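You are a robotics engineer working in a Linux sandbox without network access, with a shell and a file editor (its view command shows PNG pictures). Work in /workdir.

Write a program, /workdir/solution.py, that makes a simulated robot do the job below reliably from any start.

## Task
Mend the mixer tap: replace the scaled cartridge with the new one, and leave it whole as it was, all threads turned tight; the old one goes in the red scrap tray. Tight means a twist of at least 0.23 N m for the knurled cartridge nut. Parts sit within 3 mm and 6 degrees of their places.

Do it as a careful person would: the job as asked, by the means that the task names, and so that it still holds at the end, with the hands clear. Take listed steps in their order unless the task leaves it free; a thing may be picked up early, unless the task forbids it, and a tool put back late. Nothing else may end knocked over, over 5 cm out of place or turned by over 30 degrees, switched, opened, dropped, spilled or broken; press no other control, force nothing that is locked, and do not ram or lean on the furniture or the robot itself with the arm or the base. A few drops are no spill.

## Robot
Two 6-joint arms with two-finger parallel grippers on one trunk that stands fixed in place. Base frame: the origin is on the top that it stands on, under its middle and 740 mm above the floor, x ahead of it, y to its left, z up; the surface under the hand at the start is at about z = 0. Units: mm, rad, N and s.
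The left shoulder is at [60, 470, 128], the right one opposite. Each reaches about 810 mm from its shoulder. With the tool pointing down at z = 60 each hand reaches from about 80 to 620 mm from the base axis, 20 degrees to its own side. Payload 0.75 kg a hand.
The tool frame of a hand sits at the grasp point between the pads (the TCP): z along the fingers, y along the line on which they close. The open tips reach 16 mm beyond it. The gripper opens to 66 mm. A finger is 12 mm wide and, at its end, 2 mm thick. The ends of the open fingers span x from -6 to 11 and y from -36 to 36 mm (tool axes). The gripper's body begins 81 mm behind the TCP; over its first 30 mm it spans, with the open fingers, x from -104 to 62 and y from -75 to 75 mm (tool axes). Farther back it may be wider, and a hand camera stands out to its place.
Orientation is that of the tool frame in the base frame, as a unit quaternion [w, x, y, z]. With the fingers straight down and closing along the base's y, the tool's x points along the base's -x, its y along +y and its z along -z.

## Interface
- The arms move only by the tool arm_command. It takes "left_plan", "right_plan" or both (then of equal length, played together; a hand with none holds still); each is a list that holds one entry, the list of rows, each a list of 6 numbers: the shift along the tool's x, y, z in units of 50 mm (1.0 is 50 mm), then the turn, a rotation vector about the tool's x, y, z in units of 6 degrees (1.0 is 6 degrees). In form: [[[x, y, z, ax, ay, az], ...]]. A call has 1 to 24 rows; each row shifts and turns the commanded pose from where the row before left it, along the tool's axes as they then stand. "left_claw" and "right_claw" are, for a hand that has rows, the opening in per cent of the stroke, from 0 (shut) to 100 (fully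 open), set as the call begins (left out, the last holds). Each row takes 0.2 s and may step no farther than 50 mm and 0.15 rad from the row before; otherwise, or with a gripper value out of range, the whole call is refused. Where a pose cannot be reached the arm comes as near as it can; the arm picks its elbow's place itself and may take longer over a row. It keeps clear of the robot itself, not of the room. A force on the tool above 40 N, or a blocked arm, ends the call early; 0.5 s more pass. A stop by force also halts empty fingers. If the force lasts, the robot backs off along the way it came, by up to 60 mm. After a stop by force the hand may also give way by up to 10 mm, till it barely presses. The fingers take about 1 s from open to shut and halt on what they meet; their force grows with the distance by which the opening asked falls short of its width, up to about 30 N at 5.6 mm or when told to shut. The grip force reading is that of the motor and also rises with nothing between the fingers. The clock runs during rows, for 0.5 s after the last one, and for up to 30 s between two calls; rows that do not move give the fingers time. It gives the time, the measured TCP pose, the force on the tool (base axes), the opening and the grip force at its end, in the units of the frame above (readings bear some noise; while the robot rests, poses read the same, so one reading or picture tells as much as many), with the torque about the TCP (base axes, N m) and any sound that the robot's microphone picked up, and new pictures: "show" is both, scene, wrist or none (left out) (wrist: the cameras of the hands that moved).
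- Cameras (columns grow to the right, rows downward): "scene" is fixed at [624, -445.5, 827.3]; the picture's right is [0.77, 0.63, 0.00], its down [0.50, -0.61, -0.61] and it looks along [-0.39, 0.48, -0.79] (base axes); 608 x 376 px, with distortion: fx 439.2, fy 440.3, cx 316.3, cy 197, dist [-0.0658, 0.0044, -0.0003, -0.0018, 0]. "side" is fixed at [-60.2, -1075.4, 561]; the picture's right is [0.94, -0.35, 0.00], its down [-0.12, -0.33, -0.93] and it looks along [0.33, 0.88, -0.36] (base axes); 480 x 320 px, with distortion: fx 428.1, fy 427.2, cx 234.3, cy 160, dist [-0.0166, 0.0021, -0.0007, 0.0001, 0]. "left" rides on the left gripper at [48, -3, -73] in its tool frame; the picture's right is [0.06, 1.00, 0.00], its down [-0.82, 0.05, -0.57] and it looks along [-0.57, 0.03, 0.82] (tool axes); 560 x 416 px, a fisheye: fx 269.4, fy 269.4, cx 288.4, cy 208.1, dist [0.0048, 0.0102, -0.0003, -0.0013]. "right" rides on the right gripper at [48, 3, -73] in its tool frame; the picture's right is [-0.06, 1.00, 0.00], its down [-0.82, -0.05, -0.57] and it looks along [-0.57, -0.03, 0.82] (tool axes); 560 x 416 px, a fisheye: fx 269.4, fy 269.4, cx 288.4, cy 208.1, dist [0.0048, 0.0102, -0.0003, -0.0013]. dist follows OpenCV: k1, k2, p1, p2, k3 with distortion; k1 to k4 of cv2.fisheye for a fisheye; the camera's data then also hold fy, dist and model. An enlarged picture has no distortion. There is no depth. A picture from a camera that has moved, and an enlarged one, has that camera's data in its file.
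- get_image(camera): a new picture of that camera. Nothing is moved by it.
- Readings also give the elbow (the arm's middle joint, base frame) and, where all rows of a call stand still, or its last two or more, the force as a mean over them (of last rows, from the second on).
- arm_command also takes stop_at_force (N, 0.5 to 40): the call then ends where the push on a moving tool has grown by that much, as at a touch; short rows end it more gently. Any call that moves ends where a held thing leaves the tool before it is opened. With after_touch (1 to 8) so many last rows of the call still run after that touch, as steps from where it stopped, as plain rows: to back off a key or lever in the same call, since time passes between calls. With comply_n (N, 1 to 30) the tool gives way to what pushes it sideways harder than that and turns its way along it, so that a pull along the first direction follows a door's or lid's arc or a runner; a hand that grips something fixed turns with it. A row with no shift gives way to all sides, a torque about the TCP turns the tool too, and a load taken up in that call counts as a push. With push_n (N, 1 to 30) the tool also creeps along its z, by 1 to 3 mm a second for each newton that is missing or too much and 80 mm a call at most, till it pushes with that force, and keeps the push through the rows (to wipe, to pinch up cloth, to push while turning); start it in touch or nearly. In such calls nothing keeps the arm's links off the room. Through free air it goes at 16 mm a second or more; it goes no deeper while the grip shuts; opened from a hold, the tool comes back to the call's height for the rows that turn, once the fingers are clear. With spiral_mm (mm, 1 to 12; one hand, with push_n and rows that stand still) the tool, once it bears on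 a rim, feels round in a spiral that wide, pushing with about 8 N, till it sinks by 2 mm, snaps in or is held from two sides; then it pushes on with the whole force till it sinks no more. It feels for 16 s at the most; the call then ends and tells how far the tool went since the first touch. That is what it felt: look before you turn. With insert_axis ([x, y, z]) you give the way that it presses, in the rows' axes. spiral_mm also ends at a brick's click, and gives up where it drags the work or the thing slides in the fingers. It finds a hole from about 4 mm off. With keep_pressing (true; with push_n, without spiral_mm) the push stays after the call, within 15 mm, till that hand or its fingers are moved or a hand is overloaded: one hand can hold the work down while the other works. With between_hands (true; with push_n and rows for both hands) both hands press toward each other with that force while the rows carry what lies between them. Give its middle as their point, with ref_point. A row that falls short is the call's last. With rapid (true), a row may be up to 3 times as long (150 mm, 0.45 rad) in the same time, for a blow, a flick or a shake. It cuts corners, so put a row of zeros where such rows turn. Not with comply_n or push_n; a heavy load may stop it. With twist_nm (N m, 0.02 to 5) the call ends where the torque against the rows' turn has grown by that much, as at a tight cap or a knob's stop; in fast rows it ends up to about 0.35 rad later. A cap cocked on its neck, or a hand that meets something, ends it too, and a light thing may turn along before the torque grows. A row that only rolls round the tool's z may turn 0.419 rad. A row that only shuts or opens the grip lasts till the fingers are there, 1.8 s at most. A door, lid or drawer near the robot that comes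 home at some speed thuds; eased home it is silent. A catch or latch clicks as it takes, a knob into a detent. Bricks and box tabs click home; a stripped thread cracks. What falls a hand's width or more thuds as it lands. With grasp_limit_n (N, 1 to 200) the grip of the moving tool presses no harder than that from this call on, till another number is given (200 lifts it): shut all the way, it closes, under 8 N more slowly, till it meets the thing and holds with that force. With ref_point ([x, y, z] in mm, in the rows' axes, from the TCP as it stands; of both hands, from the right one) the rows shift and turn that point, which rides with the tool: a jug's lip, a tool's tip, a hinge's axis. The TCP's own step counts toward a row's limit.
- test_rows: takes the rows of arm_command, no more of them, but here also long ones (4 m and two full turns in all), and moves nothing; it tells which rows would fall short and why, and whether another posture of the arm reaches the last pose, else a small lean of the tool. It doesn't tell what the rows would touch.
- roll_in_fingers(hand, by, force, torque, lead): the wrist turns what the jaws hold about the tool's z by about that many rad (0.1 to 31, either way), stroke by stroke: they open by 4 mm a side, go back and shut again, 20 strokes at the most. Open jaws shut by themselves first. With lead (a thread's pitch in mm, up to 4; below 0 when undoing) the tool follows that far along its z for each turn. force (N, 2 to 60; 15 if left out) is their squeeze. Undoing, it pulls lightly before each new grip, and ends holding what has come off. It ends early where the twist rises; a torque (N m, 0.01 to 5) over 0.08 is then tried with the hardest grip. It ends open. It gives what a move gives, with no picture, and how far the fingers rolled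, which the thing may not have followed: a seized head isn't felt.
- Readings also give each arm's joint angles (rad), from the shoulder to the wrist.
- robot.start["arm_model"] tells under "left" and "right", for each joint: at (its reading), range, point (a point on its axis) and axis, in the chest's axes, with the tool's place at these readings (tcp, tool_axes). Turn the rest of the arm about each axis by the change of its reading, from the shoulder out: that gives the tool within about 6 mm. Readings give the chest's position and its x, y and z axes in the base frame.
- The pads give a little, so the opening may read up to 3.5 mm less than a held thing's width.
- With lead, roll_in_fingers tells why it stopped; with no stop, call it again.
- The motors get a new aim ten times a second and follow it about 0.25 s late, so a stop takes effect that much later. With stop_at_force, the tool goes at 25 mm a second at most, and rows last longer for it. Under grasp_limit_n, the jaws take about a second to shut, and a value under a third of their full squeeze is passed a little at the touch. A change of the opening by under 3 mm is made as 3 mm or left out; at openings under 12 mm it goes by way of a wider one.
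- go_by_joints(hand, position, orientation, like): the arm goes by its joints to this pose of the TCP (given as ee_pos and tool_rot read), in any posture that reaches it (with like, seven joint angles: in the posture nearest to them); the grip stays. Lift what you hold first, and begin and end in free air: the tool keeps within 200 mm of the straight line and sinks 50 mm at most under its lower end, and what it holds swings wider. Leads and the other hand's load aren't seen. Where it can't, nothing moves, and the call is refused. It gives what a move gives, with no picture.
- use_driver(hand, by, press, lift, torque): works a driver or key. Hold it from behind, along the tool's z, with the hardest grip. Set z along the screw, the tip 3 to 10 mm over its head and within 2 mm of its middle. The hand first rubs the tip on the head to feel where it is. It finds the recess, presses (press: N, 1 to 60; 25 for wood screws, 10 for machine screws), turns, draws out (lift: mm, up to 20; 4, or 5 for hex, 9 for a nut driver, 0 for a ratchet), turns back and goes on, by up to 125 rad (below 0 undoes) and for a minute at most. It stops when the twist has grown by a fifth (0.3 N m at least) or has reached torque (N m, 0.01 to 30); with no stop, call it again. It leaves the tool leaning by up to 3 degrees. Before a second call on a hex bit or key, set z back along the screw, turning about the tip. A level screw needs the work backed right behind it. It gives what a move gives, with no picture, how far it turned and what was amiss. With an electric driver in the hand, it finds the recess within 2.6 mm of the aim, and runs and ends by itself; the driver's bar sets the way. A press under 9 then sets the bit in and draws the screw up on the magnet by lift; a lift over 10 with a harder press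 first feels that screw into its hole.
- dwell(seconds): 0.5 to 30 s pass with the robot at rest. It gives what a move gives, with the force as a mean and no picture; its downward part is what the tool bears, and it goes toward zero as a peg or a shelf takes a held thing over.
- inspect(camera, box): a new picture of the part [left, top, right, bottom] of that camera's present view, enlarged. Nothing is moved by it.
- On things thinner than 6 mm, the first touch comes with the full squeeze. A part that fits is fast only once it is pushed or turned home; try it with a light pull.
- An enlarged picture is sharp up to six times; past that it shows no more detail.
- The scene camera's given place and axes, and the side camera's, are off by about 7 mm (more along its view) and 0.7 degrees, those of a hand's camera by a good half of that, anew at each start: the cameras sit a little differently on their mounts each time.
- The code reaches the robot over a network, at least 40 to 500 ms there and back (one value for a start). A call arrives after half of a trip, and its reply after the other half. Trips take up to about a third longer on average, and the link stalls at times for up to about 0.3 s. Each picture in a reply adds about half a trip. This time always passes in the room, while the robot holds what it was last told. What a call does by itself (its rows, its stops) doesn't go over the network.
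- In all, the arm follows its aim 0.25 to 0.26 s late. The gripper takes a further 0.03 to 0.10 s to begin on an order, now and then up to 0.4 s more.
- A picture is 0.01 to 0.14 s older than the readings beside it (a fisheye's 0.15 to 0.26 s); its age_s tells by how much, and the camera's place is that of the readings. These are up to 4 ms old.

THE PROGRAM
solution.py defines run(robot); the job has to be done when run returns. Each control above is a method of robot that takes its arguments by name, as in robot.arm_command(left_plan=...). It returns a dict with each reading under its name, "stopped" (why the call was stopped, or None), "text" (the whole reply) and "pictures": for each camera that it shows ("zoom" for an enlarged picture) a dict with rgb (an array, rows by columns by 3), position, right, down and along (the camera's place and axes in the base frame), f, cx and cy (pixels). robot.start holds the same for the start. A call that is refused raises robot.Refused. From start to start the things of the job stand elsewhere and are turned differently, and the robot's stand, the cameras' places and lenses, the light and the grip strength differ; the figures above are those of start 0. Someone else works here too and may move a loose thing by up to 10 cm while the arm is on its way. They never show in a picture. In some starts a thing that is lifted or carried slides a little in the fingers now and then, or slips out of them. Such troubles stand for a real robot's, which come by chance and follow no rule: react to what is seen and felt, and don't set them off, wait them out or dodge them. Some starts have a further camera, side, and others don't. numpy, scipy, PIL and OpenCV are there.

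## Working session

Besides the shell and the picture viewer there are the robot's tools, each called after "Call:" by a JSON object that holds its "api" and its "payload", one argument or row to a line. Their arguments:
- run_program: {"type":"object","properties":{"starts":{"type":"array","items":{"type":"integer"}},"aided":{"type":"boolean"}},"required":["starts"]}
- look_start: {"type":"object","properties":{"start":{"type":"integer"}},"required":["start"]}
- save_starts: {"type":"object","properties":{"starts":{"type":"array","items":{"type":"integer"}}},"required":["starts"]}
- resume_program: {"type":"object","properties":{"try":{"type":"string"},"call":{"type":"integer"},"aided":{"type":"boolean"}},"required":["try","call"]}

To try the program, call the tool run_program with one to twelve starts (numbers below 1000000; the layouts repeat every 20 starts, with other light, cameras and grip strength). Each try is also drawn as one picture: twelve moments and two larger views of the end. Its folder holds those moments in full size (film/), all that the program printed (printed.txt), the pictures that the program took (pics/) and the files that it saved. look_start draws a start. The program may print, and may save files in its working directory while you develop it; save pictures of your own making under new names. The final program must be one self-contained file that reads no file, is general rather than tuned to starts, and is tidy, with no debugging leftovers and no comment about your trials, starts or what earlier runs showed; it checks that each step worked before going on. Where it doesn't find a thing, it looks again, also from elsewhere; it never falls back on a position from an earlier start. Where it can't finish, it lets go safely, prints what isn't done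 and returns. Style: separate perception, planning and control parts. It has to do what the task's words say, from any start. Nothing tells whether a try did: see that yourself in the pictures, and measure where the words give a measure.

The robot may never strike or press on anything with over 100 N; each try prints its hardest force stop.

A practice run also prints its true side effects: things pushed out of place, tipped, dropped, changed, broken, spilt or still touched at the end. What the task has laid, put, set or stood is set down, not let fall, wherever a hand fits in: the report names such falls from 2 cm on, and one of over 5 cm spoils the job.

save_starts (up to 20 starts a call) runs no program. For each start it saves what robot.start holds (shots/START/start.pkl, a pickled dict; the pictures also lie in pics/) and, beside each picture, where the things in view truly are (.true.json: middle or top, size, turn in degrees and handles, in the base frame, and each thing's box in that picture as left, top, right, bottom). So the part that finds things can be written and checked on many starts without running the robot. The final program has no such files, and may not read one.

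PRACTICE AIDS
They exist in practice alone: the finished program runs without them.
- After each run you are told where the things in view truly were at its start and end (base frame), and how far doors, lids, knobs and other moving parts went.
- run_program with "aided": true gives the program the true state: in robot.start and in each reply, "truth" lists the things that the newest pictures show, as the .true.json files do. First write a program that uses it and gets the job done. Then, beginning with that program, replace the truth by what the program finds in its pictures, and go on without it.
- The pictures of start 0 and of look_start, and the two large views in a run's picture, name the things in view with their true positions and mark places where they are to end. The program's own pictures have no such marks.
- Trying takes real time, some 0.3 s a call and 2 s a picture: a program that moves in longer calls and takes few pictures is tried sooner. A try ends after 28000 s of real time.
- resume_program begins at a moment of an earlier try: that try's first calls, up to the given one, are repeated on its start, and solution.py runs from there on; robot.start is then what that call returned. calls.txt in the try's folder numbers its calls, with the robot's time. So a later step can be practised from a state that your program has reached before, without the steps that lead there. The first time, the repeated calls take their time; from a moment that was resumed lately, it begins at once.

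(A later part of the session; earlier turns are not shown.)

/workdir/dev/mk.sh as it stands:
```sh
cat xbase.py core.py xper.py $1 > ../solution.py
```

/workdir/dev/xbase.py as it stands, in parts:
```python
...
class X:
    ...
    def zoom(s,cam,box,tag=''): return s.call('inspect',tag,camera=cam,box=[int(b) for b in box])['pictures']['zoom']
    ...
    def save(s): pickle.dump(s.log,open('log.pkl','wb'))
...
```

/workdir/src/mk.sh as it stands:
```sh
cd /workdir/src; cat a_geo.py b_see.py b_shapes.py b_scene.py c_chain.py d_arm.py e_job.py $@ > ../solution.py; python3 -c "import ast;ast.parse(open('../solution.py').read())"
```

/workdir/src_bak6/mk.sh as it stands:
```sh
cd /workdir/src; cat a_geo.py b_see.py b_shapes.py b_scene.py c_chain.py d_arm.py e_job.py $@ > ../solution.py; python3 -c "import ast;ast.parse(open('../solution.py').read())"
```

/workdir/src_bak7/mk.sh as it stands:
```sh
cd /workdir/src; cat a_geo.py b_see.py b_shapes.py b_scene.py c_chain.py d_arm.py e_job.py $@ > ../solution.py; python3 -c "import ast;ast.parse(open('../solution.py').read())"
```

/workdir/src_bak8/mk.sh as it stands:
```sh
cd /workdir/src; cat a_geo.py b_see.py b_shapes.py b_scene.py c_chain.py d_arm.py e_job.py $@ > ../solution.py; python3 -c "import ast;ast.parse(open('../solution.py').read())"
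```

View /workdir/v/a.png

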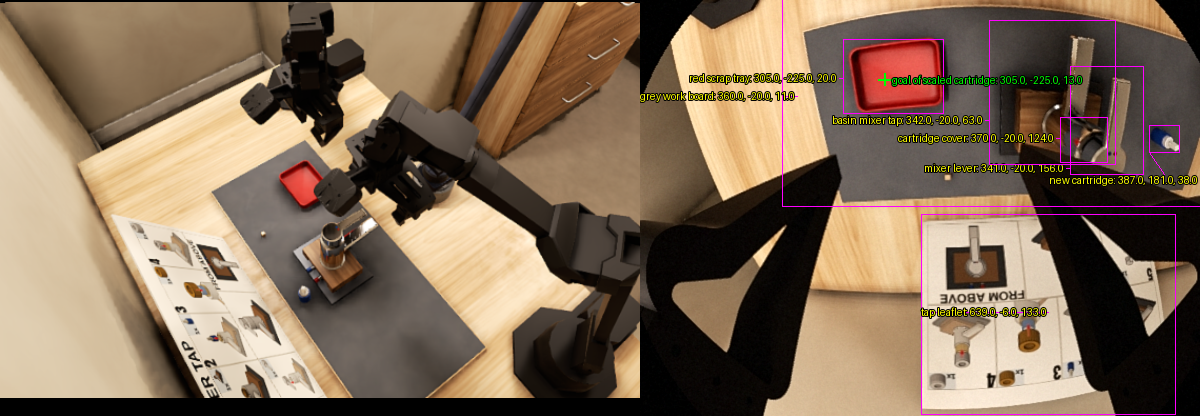

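```bash
cd /workdir/src; sh mk.sh; cd ..; wc -l solution.py; awk 'length>120' solution.py | wc -l; grep -nE "open\(|pickle|truth|print\(|import " solution.py; python3 -m pyflakes solution.py 2>&1 | head; sed -n 1,460p solution.py
```

```text
1590 solution.py
0
8:import itertools
9:from collections import namedtuple
11:import cv2
12:import numpy as np
13:from scipy.spatial.transform import Rotation
1553:                print("Trouble:", trouble)
1580:            print("The tap is mended.")
1582:            print(f"Giving up: {reason}. Not done:", ", ".join(step[0] for step in plan))
1586:            print("The hands could not be withdrawn.")
python3.13: No module named pyflakes
"""Replaces the cartridge of a mixer tap.

The program has four parts: geometry, perception (edge models fitted to the pictures), planning (grips, places
and paths) and control (the arms and the steps of the job). Lengths are in mm and angles in rad. Poses are 4 x 4
matrices in the frame of the work board: its origin is on the table under the tap, x points to the back, z up.
"""

import itertools
from collections import namedtuple

import cv2
import numpy as np
from scipy.spatial.transform import Rotation


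class Trouble(Exception):
    """A step did not work, but may be tried again."""


class Fatal(Exception):
    """The job cannot be finished."""


# ----------------------------------------------------------------------------------------------------------------------
# Geometry
# ----------------------------------------------------------------------------------------------------------------------

UP = np.array([0.0, 0.0, 1.0])


def turn(vector):
    vector = np.asarray(vector, float)
    return cv2.Rodrigues(vector)[0] if vector.ndim == 1 else Rotation.from_rotvec(vector).as_matrix()


def turn_of(matrix):
    return Rotation.from_matrix(matrix).as_rotvec()


def frame(rotation=np.eye(3), position=(0, 0, 0)):
    result = np.zeros(np.shape(position)[:-1] + (4, 4))
    result[..., :3, :3], result[..., :3, 3], result[..., 3, 3] = rotation, position, 1
    return result


def inverse(pose):
    return np.linalg.inv(pose)


def carry(pose, points):
    return np.asarray(points, float) @ pose[:3, :3].T + pose[:3, 3]


def nudged(pose, change):
    """The pose shifted by change[:3] and turned about its own origin by change[3:]; also for many changes at once."""
    return frame(turn(change[..., 3:]) @ pose[:3, :3], pose[:3, 3] + change[..., :3])


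def gap(goal, pose):
    """The change that takes a pose to the goal."""
    return np.concatenate([goal[:3, 3] - pose[:3, 3], turn_of(goal[:3, :3] @ pose[:3, :3].T)])


def raised(pose, by):
    return frame(pose[:3, :3], pose[:3, 3] + by * UP)


def upright(position, yaw=0.0):
    return frame(turn(yaw * UP), position)


def yaw_of(pose):
    return np.arctan2(pose[1, 0] - pose[0, 1], pose[0, 0] + pose[1, 1])


def tilt_of(pose):
    return np.arccos(np.clip(pose[2, 2], -1, 1))


def pointing_down(position, heading=0.0, lean=0.0):
    """A tool pose with the fingers down, leaning toward the heading, which is also the way its camera looks."""
    return frame(turn(heading * UP) @ np.diag([-1.0, 1.0, -1.0]) @ turn([0, -lean, 0]), position)


def unit(vectors):
    vectors = np.asarray(vectors, float)
    return vectors / (np.linalg.norm(vectors, axis=-1, keepdims=True) + 1e-12)


def wrapped(angle, period=2 * np.pi):
    return (angle + period / 2) % period - period / 2


def steps(half_width, pitch):
    return np.arange(-round(half_width / pitch), round(half_width / pitch) + 1) * pitch


def grid(x=0, y=0, z=0, about_x=0, about_y=0, about_z=0):
    """All changes that combine these values."""
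    return np.stack(np.meshgrid(x, y, z, about_x, about_y, about_z, indexing="ij"), -1).reshape(-1, 6).astype(float)


# ----------------------------------------------------------------------------------------------------------------------
# Perception: pictures, shapes, and fitting the shapes' edges to the pictures
# ----------------------------------------------------------------------------------------------------------------------

class View:
    """One picture with its lens. Points are given in the camera's frame."""

    def __init__(self, picture):
        self.rgb = cv2.GaussianBlur(np.asarray(picture["rgb"], np.float32), (0, 0), 0.8)
        axes = np.array([picture["right"], picture["down"], picture["along"]]).T
        self.pose = frame(Rotation.from_matrix(axes).as_matrix(), picture["position"])
        self.focal = np.array([picture["f"], picture.get("fy", picture["f"])])
        self.centre = np.array([picture["cx"], picture["cy"]])
        self.fisheye = picture.get("model") == "fisheye"
        self.dist = np.asarray(picture.get("dist", np.zeros(5)), float)
        self.size = np.array(self.rgb.shape[1::-1])
        self.usable = np.zeros(self.rgb.shape[:2], np.float32)
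        self.usable[3:-3, 3:-3] = 1
        if self.fisheye:
            rows, columns = np.indices(self.usable.shape)
            self.usable[np.hypot(columns - self.centre[0], rows - self.centre[1]) > 1.07 * self.focal[0]] = 0

    def project(self, points):
        radius = np.hypot(points[..., 0], points[..., 1]) + 1e-9
        angle = np.arctan2(radius, points[..., 2])
        spread = np.minimum(angle, 1.8) if self.fisheye else np.tan(np.minimum(angle, 1.2))
        k, square = self.dist, spread ** 2
        higher = square ** 3 * (k[2] + k[3] * square) if self.fisheye else 0
        scale = spread * (1 + square * (k[0] + k[1] * square) + higher) / radius
        return points[..., :2] * scale[..., None] * self.focal + self.centre

    def sample(self, pixels, image=None):
        image = self.rgb if image is None else image
        flat = pixels.reshape(-1, 2).astype(np.float32)
        flat = np.pad(flat, ((0, 1024 - len(flat) % 1024), (0, 0))).reshape(-1, 1024, 2)
        values = cv2.remap(image, flat, None, cv2.INTER_LINEAR).reshape(-1, *image.shape[2:])
        return values[:pixels.size // 2].reshape(*pixels.shape[:-1], *image.shape[2:])

    def shows(self, pixels):
        return self.sample(pixels, self.usable) > 0.99

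    def cover(self, outlines, margin):
        """Leaves what lies within the outlines, or within this angle of them, out of all measurements."""
        corners = list(np.round(self.project(outlines)).astype(np.int32))
        cv2.fillPoly(self.usable, corners, 0)
        cv2.polylines(self.usable, corners, True, 0, int(2 * margin * self.focal[0]) + 1)


# How strongly the colours on an edge's inner and outer side speak for it.

def any_step(inner, outer):
    return np.linalg.norm(outer - inner, axis=-1) / 1.7


def dark_inside(inner, outer):
    return (outer - inner).mean(-1)


def more_of(tint):
    return lambda inner, outer: (inner - outer) @ np.float32(tint)


warm_inside, blue_inside = more_of([1, 0, -1]), more_of([-1, 0, 1])
red_inside, gold_inside = more_of([1, -1.5, 0.5]), more_of([0.3, 0.8, -1.2])


def wood_outside(inner, outer):
    return np.minimum((outer - inner)[..., 1], 3 * warm_inside(outer, inner) + 10)


# An edge is an array of points, each paired with one a little farther on. It runs clockwise round its inner side.

def line(start, end, pitch=1.5):
    start, end = np.asarray(start, float), np.asarray(end, float)
    count = max(2, round(np.linalg.norm(end - start) / pitch))
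    points = start + (np.arange(count)[:, None] + 0.5) / count * (end - start)
    return np.stack([points, points + 0.05 * unit(end - start)], 1)


def loop(corners, pitch=1.5):
    return np.concatenate([line(a, b, pitch) for a, b in zip(corners, np.roll(corners, -1, 0))])


def rectangle(x0, x1, y0, y1, z, pitch=1.5):
    return loop([(x0, y0, z), (x0, y1, z), (x1, y1, z), (x1, y0, z)], pitch)


def ring(radius, z, pitch=1.5, x=0.0, y=0.0):
    angles = np.linspace(0, 2 * np.pi, round(2 * np.pi * radius / pitch), endpoint=False)[:, None] - [0, 0.002]
    return np.stack([x + radius * np.cos(angles), y + radius * np.sin(angles), np.full_like(angles, z)], -1)


def flanks(radius, z0, z1, eye):
    """The two lines along which a cylinder's wall turns away from the eye."""
    bearing, spread = np.arctan2(eye[1], eye[0]), np.arccos(min(1, radius / np.hypot(eye[0], eye[1])))
    right, left = ([radius * np.cos(a), radius * np.sin(a)] for a in (bearing + spread, bearing - spread))
    return np.concatenate([line(right + [z1], right + [z0]), line(left + [z0], left + [z1])])


class Shape:
    """A solid of upright cylinders (radius, z0, z1) and boxes (x0, x1, y0, y1, z0, z1), with the edges to look for.

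    Marks count only in a view from above, the underside's edges only in one from the side or from below. The tint
    tells the solid from the board.
    """

    def __init__(self, cylinders=(), boxes=(), edges=(), marks=(), underside=(), walls=(), tint=any_step):
        self.cylinders, self.boxes, self.walls, self.tint = cylinders, boxes, walls, tint
        self.edges, self.marks, self.underside = list(edges), list(marks), [(edge, any_step) for edge in underside]
        solids = np.reshape([*boxes, *((-r, r, -r, r, z0, z1) for r, z0, z1 in cylinders)] or np.zeros(6), (-1, 3, 2))
        self.middle = (solids.min((0, 2)) + solids.max((0, 2))) / 2

    def edges_from(self, eye):
        elevation = np.arctan2(eye[2] - 20, np.hypot(eye[0], eye[1]))
        edges = self.edges + self.marks * bool(elevation > 0.3) + self.underside * bool(elevation < 0.38)
        edges = [(edge if eye[2] > edge[0, 0, 2] else edge[:, ::-1], test) for edge, test in edges]
        return edges + [(flanks(radius, z0, z1, eye), test) for radius, z0, z1, test in self.walls]

    def hides(self, points, eye, margin):
        """Which points lie behind the solid, grown by the margin, as seen from the eye."""
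        way = eye - points
        way[np.abs(way) < 1e-6] = 1e-6
        hidden = np.zeros(len(points), bool)
        for box in self.boxes:
            ends = (np.reshape(box, (3, 2)) + [-margin, margin] - points[..., None]) / way[..., None]
            hidden |= np.maximum(ends.min(2).max(1), 0) < np.minimum(ends.max(2).min(1), 1)
        square = (way[:, :2] ** 2).sum(1)
        nearest = -(way * points)[:, :2].sum(1) / square
        for radius, z0, z1 in self.cylinders:
            inside = (radius + margin) ** 2 - (points[:, :2] ** 2).sum(1)
            half = np.sqrt(np.maximum(nearest ** 2 + inside / square, 0))
            ends = np.sort((np.array([z0 - margin, z1 + margin]) - points[:, 2:]) / way[:, 2:])
            enters, leaves = np.maximum(nearest - half, ends[:, 0]), np.minimum(nearest + half, ends[:, 1])
            hidden |= enters.clip(0) < leaves.clip(None, 1)
        return hidden

    def distance(self, points):
        """How far each point is from the solid."""
        flat = np.c_[np.hypot(points[:, 0], points[:, 1]), points[:, 2]]
        outside = [flat - flat.clip([0, z0], [radius, z1]) for radius, z0, z1 in self.cylinders]
        outside += [points - points.clip(box[::2], box[1::2]) for box in self.boxes]
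        return np.sqrt(np.min([(way ** 2).sum(1) for way in outside], 0))


class Thing:
    """A shape at a pose in its parent's frame, or in the board's. It looks alike in sides positions about its axis."""

    def __init__(self, name, shape, pose=np.eye(4), parent=None, sides=1):
        self.name, self.shape, self.pose, self.parent, self.sides = name, shape, pose, parent, sides

    @property
    def placed(self):
        return self.pose if self.parent is None else self.parent.placed @ self.pose

    def attach(self, parent):
        """Hands the thing over to another parent, where it now is."""
        self.pose, self.parent = self.placed if parent is None else inverse(parent.placed) @ self.placed, parent


def visible_edges(thing, camera, things):
    """The thing's edges, in its own frame, without the stretches that are hidden from the camera."""
    eye, placed = camera.placed[:3, 3], thing.placed
    edges = thing.shape.edges_from(carry(inverse(placed), eye))
    points = carry(placed, np.concatenate([edge[:, 0] for edge, _ in edges]))
    seen = np.ones(len(points), bool)
    for other in things:
        inward = inverse(other.placed)
        margin = -0.25 if other is thing or other is thing.parent else 0.0 if other.parent is thing else 1.0
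        seen &= ~other.shape.hides(carry(inward, points), carry(inward, eye), margin)
    parts = np.split(seen, np.cumsum([len(edge) for edge, _ in edges])[:-1])
    return [(edge[part], test) for (edge, test), part in zip(edges, parts) if part.any()]


def across_and_along(pixels):
    along = unit(pixels[..., 1, :] - pixels[..., 0, :])
    return along[..., ::-1] * [1, -1], along


def search(camera, view, target, things, mover, changes, reach, most=70):
    """Makes that one of the changes to the mover's pose with which the target's edges stand out most; gives its score.

    The reach is the angle from an edge at which the colours on its two sides are compared.
    """
    start, edges, width = mover.pose, visible_edges(target, camera, things), max(1.5, reach * view.focal[0])
    relative = inverse(camera.placed) @ target.placed
    mover.pose = nudged(start, changes)
    relatives = (inverse(camera.placed) @ target.placed).astype(np.float32)
    stride, scores = 1 + sum(len(edge) for edge, _ in edges) // most, np.zeros(len(changes))
    for edge, test in edges:
        across = width * across_and_along(view.project(carry(relative, edge[::stride])))[0]
        points = np.float32(edge[::stride, 0]) @ relatives[:, :3, :3].swapaxes(1, 2) + relatives[:, None, :3, 3]
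        pixels = view.project(points)
        strength = test(view.sample(pixels - across), view.sample(pixels + across))
        scores += stride * ((strength / (np.abs(strength) + 25) - 0.2) * view.shows(pixels)).sum(1)
    mover.pose = mover.pose[scores.argmax()]
    return scores.max()


def find_steps(view, pixels, reach, test):
    """The three clearest steps across each point of a projected edge: where they lie, and how far to trust them."""
    across, along = across_and_along(pixels)
    offsets = np.arange(-reach - 2, reach + 2.01, 0.5)
    track = pixels[:, :1] + offsets[:, None] * across[:, None]
    colours = sum(view.sample(track + side * along[:, None]) for side in (-1.5, 0, 1.5)) / 3
    strength = np.where(view.shows(track[:, 2:-2]), test(colours[:, :-4], colours[:, 4:]), np.inf)
    low, middle, high = (part.clip(None, 1e4) for part in (strength[:, :-2], strength[:, 1:-1], strength[:, 2:]))
    peaks = np.where((middle > low) & (middle >= high) & (middle > 4) & (middle < 1e4), middle, 0)
    exact = offsets[3:-3] + 0.25 * (high - low) / np.maximum(2 * middle - low - high, 1e-6)
    best = np.argsort(-peaks, 1)[:, :3]
    peaks = np.take_along_axis(peaks, best, 1)
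    places = (pixels[:, 0] * across).sum(1)[:, None] + np.take_along_axis(exact, best, 1)
    return across, places, peaks / (peaks + 12) * np.sqrt(peaks / (peaks[:, :1] + 1e-6))


def fit(camera, views, targets, things, spreads, reaches):
    """Adjusts the poses of the things in spreads, by about that much, till the targets' edges meet the pictures.

    The reaches are the angles over which steps are sought, round by round. Gives for each target the share
    of its visible edges that was found and the number of points in that share.
    """
    movers, first = list(spreads), [thing.pose for thing in spreads]
    spread = np.concatenate([spreads[thing] for thing in movers])
    basis = np.diag(spread)[spread > 0]
    state, found = np.zeros(len(basis)), {target: (0.0, 0) for target in targets}

    def apply(values):
        for thing, pose, change in zip(movers, first, (values @ basis).reshape(-1, 6)):
            thing.pose = nudged(pose, change)

    for reach in reaches:
        groups = []
        for target in targets:
            edges, relative = visible_edges(target, camera, things), inverse(camera.placed) @ target.placed
            for view in views:
                marks = []
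                for edge, test in edges:
                    pixels = view.project(carry(relative, edge))
                    shown = view.shows(pixels[:, 0])
                    if shown.any():
                        clearest = find_steps(view, pixels[shown], max(2.5, reach * view.focal[0]), test)
                        marks.append((edge[shown, 0], *clearest))
                if marks:
                    groups.append((target, view, *map(np.concatenate, zip(*marks))))
        if not groups:
            break

        def predicted(values):
            apply(values)
            inward = inverse(camera.placed)
            return np.concatenate([(view.project(carry(inward @ target.placed, points)) * across).sum(1)
                                   for target, view, points, across, _, _ in groups])

        places, trust = (np.concatenate([group[i] for group in groups]) for i in (4, 5))
        focal = np.concatenate([np.full(len(group[2]), group[1].focal[0]) for group in groups])
        finest = np.maximum(0.5, 0.0012 * focal)
        base, origin, rows = predicted(state), state, np.arange(len(places))
        slope = np.stack([(predicted(state + 1e-3 * step) - base) * 1e3 for step in np.eye(len(state))], 1)
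        for share in np.geomspace(1 / 2, 1 / 6, 6):
            width = np.maximum(share * reach * focal, finest)
            misses = (places - (base + slope @ (state - origin))[:, None]) / width[:, None]
            weights = trust / (1 + misses ** 2) ** 2
            choice, scaled = weights.argmax(1), slope / width[:, None]
            miss, weight = misses[rows, choice], 0.3 * weights[rows, choice]
            stiffness = scaled.T @ (scaled * weight[:, None]) + np.eye(len(state))
            state = state + np.linalg.solve(stiffness, scaled.T @ (weight * miss) - state)
        apply(state)
        met = (np.abs(miss * width) < 2 * finest) & (weight > 0)
        owner = np.concatenate([np.full(len(group[2]), targets.index(group[0])) for group in groups])
        found.update({targets[i]: (met[owner == i].mean(), met[owner == i].sum()) for i in set(owner)})
    return found


# ----------------------------------------------------------------------------------------------------------------------
# Perception: the things of the job, and finding them
# ----------------------------------------------------------------------------------------------------------------------

BOARD_TOP, TRAY_FLOOR, BLOCK_TOP = 9.0, 4.0, 44.0
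BOARD = Shape(boxes=[(79, 91, -156, -144, 9, 22)],
              edges=[(rectangle(-147, 127, -327, 327, 8, 6), wood_outside)])
TAP = Shape(cylinders=[(27, 44, 47.8), (24, 44, 106.3), (16, 106, 116.9)],
            boxes=[(-55, 55, -75, 75, 9, 17), (-40, 40, -56, 56, 17, 44), (-114, 0, -15, 15, 62, 100),
                   (40, 58, -22, 22, 17, 38)],
            edges=[(rectangle(-40, 40, -56, 56, 44, 2), warm_inside), (ring(27, 47.8), any_step),
                   (ring(24, 106.3), any_step), (ring(16, 116.9), any_step), (ring(13.9, 116.9), any_step)],
            walls=[(24, 55, 105, any_step)], tint=warm_inside)
TRAY = Shape(boxes=[(-42, -38, -55, 55, 0, 22), (38, 42, -55, 55, 0, 22),
                    (-42, 42, -55, -51, 0, 22), (-42, 42, 51, 55, 0, 22)],
             edges=[(line(a + (22,), b + (22,), 3), red_inside) for a, b in
                    (((-42, -44), (-42, 44)), ((-31, 55), (31, 55)), ((42, 44), (42, -44)), ((31, -55), (-31, -55)))],
             tint=red_inside)
NUT = Shape(cylinders=[(20, 0, 26)],
            edges=[(ring(20.3, 0.5, 2.5), any_step), (ring(19.9, 26), any_step), (ring(10.4, 26.1), any_step)],
            underside=[ring(16.9, 0)], walls=[(20.4, 2, 24, any_step)], tint=gold_inside)
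COVER = Shape(cylinders=[(24, 0, 18), (22.8, 0, 31.3), (10.9, 0, 33.7)],
              edges=[(ring(24, 0.2, 2.5), any_step), (ring(22.8, 31.3), any_step), (ring(10.9, 33.7, 1), any_step)],
              underside=[ring(21.9, 0)], walls=[(24, 1, 16, any_step)])
LEVER = Shape(cylinders=[(20, 0.4, 20), (18, 0.4, 22)],
              boxes=[(-78, -10, -9, 9, 16, 20), (-78, -10, -6.5, 6.5, 15, 22)],
              edges=[(ring(19.9, 0.4, 2.5), any_step), (ring(20, 20), any_step), (ring(18, 22), any_step),
                     (line((-75, 6.5, 22), (-22, 6.5, 22)), any_step),
                     (line((-22, -6.5, 22), (-75, -6.5, 22)), any_step)],
              marks=[(ring(2, 22.3, 0.6, -12, 3), red_inside), (ring(2, 22.3, 0.6, -12, -3), blue_inside)],
              underside=[rectangle(-4.3, 4.3, -4.3, 4.3, 0.4, 1),
                         line((-75, 6.5, 15), (-22, 6.5, 15)), line((-22, -6.5, 15), (-75, -6.5, 15))],
              walls=[(20, 2, 19, any_step)])


def cartridge(body, tint):
    corners = [(x, y) for x in (-3.9, 3.9) for y in (-3.9, 3.9)]
    return Shape(cylinders=[(12.5, 1, 29.8), (9.3, 29, 36.8)], boxes=[(-4, 4, -4, 4, 36, 57)],
                 edges=[(ring(12.5, 1, 1), body), (ring(12.5, 29.8, 1), any_step), (ring(9.3, 36.8, 1), any_step),
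                        (rectangle(-4, 4, -4, 4, 57, 0.65), any_step)],
                 underside=[line(corner + (40,), corner + (56,), 1) for corner in corners],
                 walls=[(12.5, 2, 29, body)], tint=tint)


NEW_CARTRIDGE, OLD_CARTRIDGE = cartridge(blue_inside, blue_inside), cartridge(any_step, warm_inside)

# The outline of one finger from the middle of its inner face, in the tool's frame.
FINGER = np.array([(9.44, -0.06, 16.59), (-1.54, -0.09, 16.63), (-25.49, 6.65, -49.78), (-27, 7, -62), (11, 60, -70),
                   (29, 60, -55), (21, 27, -40), (18.38, 24.64, -34.38), (8.83, 2.42, 15.03)])


def finger_outlines(opening):
    outline = FINGER + [0, opening / 2, 0]
    return outline, outline * [1, -1, 1]


def find_mount(view, nominal, opening):
    """Where the camera truly sits on its hand, from the fingers in its picture; None if they cannot be made out."""
    edges = []
    for outline, order in zip(finger_outlines(opening), (1, -1)):
        for a, b, low, high, pitch in ((0, 1, 0.15, 0.85, 1), (1, 2, 0.05, 0.9, 2.5), (7, 8, 0.2, 0.96, 1.8)):
            ends = [outline[a] + share * (outline[b] - outline[a]) for share in (low, high)]
            edges.append(line(*ends[::order], pitch))
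    fingers = Thing("fingers", Shape(edges=[(np.concatenate(edges), dark_inside)]))
    camera = Thing("camera", Shape(), nominal)
    search(camera, view, fingers, [], camera, grid(steps(12, 1), steps(11, 1), steps(12, 2)), 0.011)
    found = fit(camera, [view], [fingers], [], {camera: np.repeat([4, 0.004], 3)}, [0.022, 0.011, 0.011])
    return camera.pose if found[fingers][0] > 0.5 else None


def find_board(view):
    """The board's pose in the base frame, or None if the picture does not show it."""
    camera, board, tries = Thing("camera", Shape(), view.pose), Thing("board", BOARD), []
    for yaw in steps(0.8, 0.2):
        board.pose = upright([300, 0, 0], yaw)
        changes = grid(steps(180, 10), steps(200, 10), about_z=steps(0.08, 0.04))
        tries.append((search(camera, view, board, [], board, changes, 0.009, 60), board.pose))
    board.pose = max(tries, key=lambda entry: entry[0])[1]
    found = fit(camera, [view], [board], [], {board: np.array([10, 10, 5, 0, 0, 0.04])}, [0.02, 0.01, 0.006])
    board.pose[2, 3] = 0
    return board.pose if found[board][1] > 40 else None


ROUND, FOUND = 360, 0.5
AROUND, SQUARE, ENDWISE = (np.arange(count) * 2 * np.pi / count for count in (12, 4, 2))
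```

```bash
cd /workdir; cp solution.py final_v8.py; md5sum solution.py
```

```text
d15fcea82f53a00aed423018bec09b0d  solution.py
```

Call:
{"api": "run_program", "payload": {
  "starts": [156,157,158,159,160,161,162,163,164,165,166,167]
}}

```text
start 156: the program ran to its end; ended at 755 s after 498 calls; force stops 0; side effects: none; picture: runs/059_start156/film.png
truly, at the start (base frame, mm): new cartridge middle [317.0, 202.0, 38.0], turned -78.0 degrees; cartridge cover middle [320.0, 30.0, 124.0], turned -90.0 degrees; mixer lever middle [291.0, 30.0, 156.0], turned -90.0 degrees; mixer scrap top [255.0, -175.0, 13.0], turned -90.0 degrees; basin mixer tap middle [292.0, 30.0, 63.0], turned -90.0 degrees; red scrap tray middle [255.0, -175.0, 20.0], turned -90.0 degrees; grey work board middle [310.0, 30.0, 11.0], turned -90.0 degrees; tap leaflet middle [591.0, 32.0, 133.0], turned -90.0 degrees
truly, at the end (base frame, mm): new cartridge middle [321.0, 31.0, 130.0], turned -89.0 degrees; cartridge cover middle [320.0, 31.0, 124.0], turned -89.0 degrees; mixer lever middle [291.0, 31.0, 156.0], turned -89.0 degrees; scaled cartridge middle [254.0, -175.0, 42.0], turned -120.0 degrees; mixer scrap top [255.0, -175.0, 13.0], turned -90.0 degrees; red scrap tray middle [255.0, -175.0, 20.0], turned -90.0 degrees; basin mixer tap middle [292.0, 31.0, 63.0], turned -90.0 degrees
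The tap is mended.

start 157: the program ran to its end; ended at 827 s after 494 calls; force stops 0; side effects: none; picture: runs/059_start157/film.png
truly, at the start (base frame, mm): new cartridge middle [338.0, 257.0, 38.0], turned 165.0 degrees; cartridge cover middle [320.0, 80.0, 124.0], turned -90.0 degrees; mixer lever middle [291.0, 80.0, 156.0], turned -90.0 degrees; mixer scrap top [255.0, -125.0, 13.0], turned -90.0 degrees; basin mixer tap middle [292.0, 80.0, 63.0], turned -90.0 degrees; red scrap tray middle [255.0, -125.0, 20.0], turned -90.0 degrees; grey work board middle [310.0, 80.0, 11.0], turned -90.0 degrees; tap leaflet middle [598.0, 111.0, 133.0], turned -91.0 degrees
truly, at the end (base frame, mm): new cartridge middle [320.0, 81.0, 130.0], turned 90.0 degrees; cartridge cover middle [319.0, 80.0, 124.0], turned -90.0 degrees; mixer lever middle [291.0, 81.0, 156.0], turned -90.0 degrees; scaled cartridge middle [255.0, -124.0, 42.0], turned -150.0 degrees; mixer scrap top [255.0, -125.0, 13.0], turned -90.0 degrees; red scrap tray middle [255.0, -125.0, 20.0], turned -90.0 degrees; basin mixer tap middle [291.0, 81.0, 63.0], turned -90.0 degrees; tap leaflet middle [598.0, 111.0, 133.0], turned -91.0 degrees; grey work board middle [310.0, 80.0, 11.0], turned -90.0 degrees
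The tap is mended.

start 158: the program ran to its end; ended at 817 s after 528 calls; force stops 0; side effects: none; picture: runs/059_start158/film.png
truly, at the start (base frame, mm): new cartridge middle [171.0, 96.0, 38.0], turned 135.0 degrees; cartridge cover middle [220.0, -20.0, 124.0], turned -90.0 degrees; mixer lever middle [191.0, -20.0, 156.0], turned -90.0 degrees; mixer scrap top [155.0, -225.0, 13.0], turned -90.0 degrees; basin mixer tap middle [192.0, -20.0, 63.0], turned -90.0 degrees; red scrap tray middle [155.0, -225.0, 20.0], turned -90.0 degrees; tap leaflet middle [483.0, -51.0, 133.0], turned -90.0 degrees; grey work board middle [210.0, -20.0, 11.0], turned -90.0 degrees
truly, at the end (base frame, mm): new cartridge middle [220.0, -20.0, 130.0], turned 90.0 degrees; cartridge cover middle [220.0, -20.0, 124.0], turned -90.0 degrees; knurled cartridge nut middle [220.0, -20.0, 121.0], turned 106.0 degrees; mixer lever middle [191.0, -20.0, 156.0], turned -90.0 degrees; scaled cartridge middle [156.0, -226.0, 42.0], turned 30.0 degrees; mixer scrap top [155.0, -225.0, 13.0], turned -90.0 degrees; red scrap tray middle [155.0, -225.0, 20.0], turned -90.0 degrees; tap leaflet middle [483.0, -51.0, 133.0], turned -90.0 degrees
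Trouble: the new cartridge has moved
The tap is mended.

start 159: the program ran to its end; ended at 1012 s after 569 calls; force stops 0; side effects: none; picture: runs/059_start159/film.png
truly, at the start (base frame, mm): new cartridge middle [372.0, 190.0, 38.0], turned 88.0 degrees; cartridge cover middle [370.0, -20.0, 124.0], turned -90.0 degrees; mixer lever middle [341.0, -20.0, 156.0], turned -90.0 degrees; mixer scrap top [305.0, -225.0, 13.0], turned -90.0 degrees; red scrap tray middle [305.0, -225.0, 20.0], turned -90.0 degrees; basin mixer tap middle [342.0, -20.0, 63.0], turned -90.0 degrees; grey work board middle [360.0, -20.0, 11.0], turned -90.0 degrees; tap leaflet middle [633.0, -36.0, 133.0], turned -91.0 degrees
truly, at the end (base frame, mm): new cartridge middle [370.0, -21.0, 130.0], turned 180.0 degrees; cartridge cover middle [369.0, -21.0, 124.0], turned -89.0 degrees; knurled cartridge nut middle [369.0, -20.0, 121.0], turned 108.0 degrees; mixer lever middle [340.0, -20.0, 156.0], turned -91.0 degrees; scaled cartridge middle [305.0, -226.0, 42.0], turned -120.0 degrees; mixer scrap top [305.0, -226.0, 13.0], turned -90.0 degrees; red scrap tray middle [305.0, -226.0, 20.0], turned -90.0 degrees
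Trouble: the new cartridge does not sit in its place
The tap is mended.

start 160: the program ran to its end; ended at 1026 s after 535 calls; force stops 0; side effects: none; picture: runs/059_start160/film.png
truly, at the start (base frame, mm): new cartridge middle [387.0, 181.0, 38.0], turned 24.0 degrees; cartridge cover middle [370.0, -20.0, 124.0], turned -90.0 degrees; mixer lever middle [341.0, -20.0, 156.0], turned -90.0 degrees; mixer scrap top [305.0, -225.0, 13.0], turned -90.0 degrees; red scrap tray middle [305.0, -225.0, 20.0], turned -90.0 degrees; basin mixer tap middle [342.0, -20.0, 63.0], turned -90.0 degrees; grey work board middle [360.0, -20.0, 11.0], turned -90.0 degrees; tap leaflet middle [639.0, -6.0, 133.0], turned -90.0 degrees
truly, at the end (base frame, mm): new cartridge middle [369.0, -20.0, 130.0], turned -1.0 degrees; cartridge cover middle [369.0, -20.0, 124.0], turned -92.0 degrees; knurled cartridge nut middle [369.0, -21.0, 121.0], turned 138.0 degrees; mixer lever middle [340.0, -19.0, 156.0], turned -94.0 degrees; scaled cartridge middle [303.0, -225.0, 42.0], turned -150.0 degrees; mixer scrap top [305.0, -225.0, 13.0], turned -90.0 degrees; red scrap tray middle [305.0, -225.0, 20.0], turned -90.0 degrees
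The tap is mended.

start 161: the program ran to its end; ended at 935 s after 511 calls; force stops 0; side effects: none; picture: runs/059_start161/film.png
truly, at the start (base frame, mm): new cartridge middle [359.0, 194.0, 38.0], turned -32.0 degrees; cartridge cover middle [320.0, 30.0, 124.0], turned -90.0 degrees; mixer lever middle [291.0, 30.0, 156.0], turned -90.0 degrees; mixer scrap top [255.0, -175.0, 13.0], turned -90.0 degrees; basin mixer tap middle [292.0, 30.0, 63.0], turned -90.0 degrees; red scrap tray middle [255.0, -175.0, 20.0], turned -90.0 degrees; grey work board middle [310.0, 30.0, 11.0], turned -90.0 degrees; tap leaflet middle [579.0, -10.0, 133.0], turned -90.0 degrees
truly, at the end (base frame, mm): new cartridge middle [320.0, 32.0, 130.0], turned -179.0 degrees; cartridge cover middle [321.0, 32.0, 124.0], turned -90.0 degrees; mixer lever middle [292.0, 32.0, 156.0], turned -90.0 degrees; scaled cartridge middle [254.0, -180.0, 42.0], turned -163.0 degrees; mixer scrap top [255.0, -174.0, 13.0], turned -90.0 degrees; red scrap tray middle [255.0, -174.0, 20.0], turned -90.0 degrees; basin mixer tap middle [292.0, 31.0, 63.0], turned -89.0 degrees
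The tap is mended.

start 162: the program ran to its end; ended at 982 s after 550 calls; force stops 1, the hardest at 40 N; side effects: none; picture: runs/059_start162/film.png
truly, at the start (base frame, mm): new cartridge middle [357.0, 95.0, 38.0], turned -152.0 degrees; cartridge cover middle [370.0, -20.0, 124.0], turned -90.0 degrees; mixer lever middle [341.0, -20.0, 156.0], turned -90.0 degrees; mixer scrap top [305.0, -225.0, 13.0], turned -90.0 degrees; basin mixer tap middle [342.0, -20.0, 63.0], turned -90.0 degrees; red scrap tray middle [305.0, -225.0, 20.0], turned -90.0 degrees; grey work board middle [360.0, -20.0, 11.0], turned -90.0 degrees; tap leaflet middle [612.0, -2.0, 133.0], turned -90.0 degrees
truly, at the end (base frame, mm): new cartridge middle [369.0, -20.0, 130.0], turned -90.0 degrees; cartridge cover middle [369.0, -19.0, 124.0], turned -91.0 degrees; knurled cartridge nut middle [369.0, -20.0, 121.0], turned 99.0 degrees; mixer lever middle [340.0, -20.0, 156.0], turned -89.0 degrees; scaled cartridge middle [304.0, -227.0, 42.0], turned -120.0 degrees; mixer scrap top [305.0, -225.0, 13.0], turned -90.0 degrees; red scrap tray middle [305.0, -225.0, 20.0], turned -90.0 degrees; basin mixer tap middle [341.0, -20.0, 63.0], turned -90.0 degrees
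Trouble: the nut is not where it was
The tap is mended.

start 163: the program ran to its end; ended at 709 s after 484 calls; force stops 0; side effects: none; picture: runs/059_start163/film.png
truly, at the start (base frame, mm): new cartridge middle [301.0, 169.0, 38.0], turned 121.0 degrees; cartridge cover middle [270.0, 30.0, 124.0], turned -90.0 degrees; mixer lever middle [241.0, 30.0, 156.0], turned -90.0 degrees; mixer scrap top [205.0, -175.0, 13.0], turned -90.0 degrees; red scrap tray middle [205.0, -175.0, 20.0], turned -90.0 degrees; basin mixer tap middle [242.0, 30.0, 63.0], turned -90.0 degrees; grey work board middle [260.0, 30.0, 11.0], turned -90.0 degrees; tap leaflet middle [523.0, -12.0, 133.0], turned -89.0 degrees
truly, at the end (base frame, mm): new cartridge middle [269.0, 31.0, 130.0], turned 90.0 degrees; cartridge cover middle [270.0, 31.0, 124.0], turned -88.0 degrees; mixer lever middle [241.0, 31.0, 156.0], turned -90.0 degrees; scaled cartridge middle [204.0, -176.0, 42.0], turned -120.0 degrees; mixer scrap top [205.0, -174.0, 13.0], turned -90.0 degrees; red scrap tray middle [205.0, -174.0, 20.0], turned -90.0 degrees
The tap is mended.

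start 164: the program ran to its end; ended at 917 s after 525 calls; force stops 0; side effects: none; picture: runs/059_start164/film.png
truly, at the start (base frame, mm): new cartridge middle [268.0, 127.0, 38.0], turned -179.0 degrees; cartridge cover middle [270.0, -20.0, 124.0], turned -90.0 degrees; mixer lever middle [241.0, -20.0, 156.0], turned -90.0 degrees; mixer scrap top [205.0, -225.0, 13.0], turned -90.0 degrees; basin mixer tap middle [242.0, -20.0, 63.0], turned -90.0 degrees; tap leaflet middle [515.0, -146.0, 133.0], turned -91.0 degrees; grey work board middle [260.0, -20.0, 11.0], turned -90.0 degrees; red scrap tray middle [205.0, -225.0, 20.0], turned -90.0 degrees
truly, at the end (base frame, mm): new cartridge middle [270.0, -20.0, 130.0], turned 179.0 degrees; cartridge cover middle [270.0, -20.0, 124.0], turned -91.0 degrees; knurled cartridge nut middle [270.0, -21.0, 121.0], turned 115.0 degrees; mixer lever middle [241.0, -20.0, 156.0], turned -91.0 degrees; scaled cartridge middle [204.0, -225.0, 42.0], turned -120.0 degrees; mixer scrap top [205.0, -225.0, 13.0], turned -90.0 degrees; tap leaflet middle [515.0, -146.0, 133.0], turned -91.0 degrees; red scrap tray middle [205.0, -225.0, 20.0], turned -90.0 degrees
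The tap is mended.

start 165: the program ran to its end; ended at 840 s after 502 calls; force stops 0; side effects: none; picture: runs/059_start165/film.png
truly, at the start (base frame, mm): new cartridge middle [262.0, 220.0, 38.0], turned -61.0 degrees; cartridge cover middle [320.0, 30.0, 124.0], turned -90.0 degrees; mixer lever middle [291.0, 30.0, 156.0], turned -90.0 degrees; mixer scrap top [255.0, -175.0, 13.0], turned -90.0 degrees; basin mixer tap middle [292.0, 30.0, 63.0], turned -90.0 degrees; red scrap tray middle [255.0, -175.0, 20.0], turned -90.0 degrees; grey work board middle [310.0, 30.0, 11.0], turned -90.0 degrees; tap leaflet middle [574.0, -16.0, 133.0], turned -87.0 degrees
truly, at the end (base frame, mm): new cartridge middle [320.0, 31.0, 130.0], turned 0.0 degrees; cartridge cover middle [320.0, 31.0, 124.0], turned -89.0 degrees; mixer lever middle [291.0, 31.0, 156.0], turned -90.0 degrees; scaled cartridge middle [255.0, -174.0, 42.0], turned -119.0 degrees; mixer scrap top [255.0, -174.0, 13.0], turned -90.0 degrees; red scrap tray middle [255.0, -174.0, 20.0], turned -90.0 degrees
The tap is mended.

start 166: the program ran to its end; ended at 735 s after 532 calls; force stops 2, the hardest at 40 N; side effects: none; picture: runs/059_start166/film.png
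truly, at the start (base frame, mm): new cartridge middle [312.0, 222.0, 38.0], turned 139.0 degrees; cartridge cover middle [320.0, 30.0, 124.0], turned -90.0 degrees; mixer lever middle [291.0, 30.0, 156.0], turned -90.0 degrees; mixer scrap top [255.0, -175.0, 13.0], turned -90.0 degrees; basin mixer tap middle [292.0, 30.0, 63.0], turned -90.0 degrees; red scrap tray middle [255.0, -175.0, 20.0], turned -90.0 degrees; grey work board middle [310.0, 30.0, 11.0], turned -90.0 degrees; tap leaflet middle [587.0, -52.0, 133.0], turned -87.0 degrees
truly, at the end (base frame, mm): new cartridge middle [326.0, 30.0, 130.0], turned 90.0 degrees; cartridge cover middle [326.0, 30.0, 124.0], turned -88.0 degrees; mixer lever middle [298.0, 29.0, 156.0], turned -90.0 degrees; scaled cartridge middle [256.0, -176.0, 42.0], turned -120.0 degrees; mixer scrap top [255.0, -175.0, 13.0], turned -90.0 degrees; red scrap tray middle [255.0, -175.0, 20.0], turned -90.0 degrees
Trouble: the lever does not come free
The tap is mended.

start 167: the program ran to its end; ended at 824 s after 504 calls; force stops 0; side effects: none; picture: runs/059_start167/film.png
truly, at the start (base frame, mm): new cartridge middle [414.0, 66.0, 38.0], turned -7.0 degrees; cartridge cover middle [320.0, 30.0, 124.0], turned -90.0 degrees; mixer lever middle [291.0, 30.0, 156.0], turned -90.0 degrees; mixer scrap top [255.0, -175.0, 13.0], turned -90.0 degrees; basin mixer tap middle [292.0, 30.0, 63.0], turned -90.0 degrees; red scrap tray middle [255.0, -175.0, 20.0], turned -90.0 degrees; grey work board middle [310.0, 30.0, 11.0], turned -90.0 degrees; tap leaflet middle [574.0, 52.0, 133.0], turned -93.0 degrees
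truly, at the end (base frame, mm): cartridge cover middle [320.0, 31.0, 124.0], turned -90.0 degrees; mixer lever middle [291.0, 31.0, 156.0], turned -90.0 degrees; scaled cartridge middle [253.0, -172.0, 42.0], turned -90.0 degrees; mixer scrap top [255.0, -175.0, 13.0], turned -90.0 degrees; red scrap tray middle [255.0, -175.0, 20.0], turned -90.0 degrees
The tap is mended.
```

```bash
cd /workdir; ls runs/059_start167/pics | grep zoom.png | tr '\n' ' '; python3 - <<'E'
from PIL import Image, ImageDraw
import glob
f=sorted(glob.glob('/workdir/runs/059_start167/pics/*zoom.png'))
f=f[len(f)*2//5:]
n=len(f); c=8; w=190
W=Image.new('RGB',(c*w,-(-n//c)*w))
for i,p in enumerate(f):
    a=Image.open(p).convert('RGB').resize((w,w)); ImageDraw.Draw(a).text((3,3),p.split('/')[-1][:3],fill=(0,255,0)); W.paste(a,(i%c*w,i//c*w))
W.save('/workdir/v/a.png')
E
```

```text
004_zoom.png 005_zoom.png 009_zoom.png 017_zoom.png 021_zoom.png 039_zoom.png 056_zoom.png 062_zoom.png 069_zoom.png 092_zoom.png 106_zoom.png 112_zoom.png 118_zoom.png 133_zoom.png 149_zoom.png 160_zoom.png 168_zoom.png 180_zoom.png 185_zoom.png 208_zoom.png 221_zoom.png 229_zoom.png 233_zoom.png 251_zoom.png 253_zoom.png 266_zoom.png 273_zoom.png 279_zoom.png 291_zoom.png 296_zoom.png 317_zoom.png 322_zoom.png 327_zoom.png 339_zoom.png 347_zoom.png 360_zoom.png 365_zoom.png 370_zoom.png 385_zoom.png 396_zoom.png 407_zoom.png 418_zoom.png 432_zoom.png 434_zoom.png 439_zoom.png 443_zoom.png 455_zoom.png 461_zoom.png 487_zoom.png 492_zoom.png 496_zoom.png 508_zoom.png 513_zoom.png 532_zoom.png 537_zoom.png 554_zoom.png 
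```

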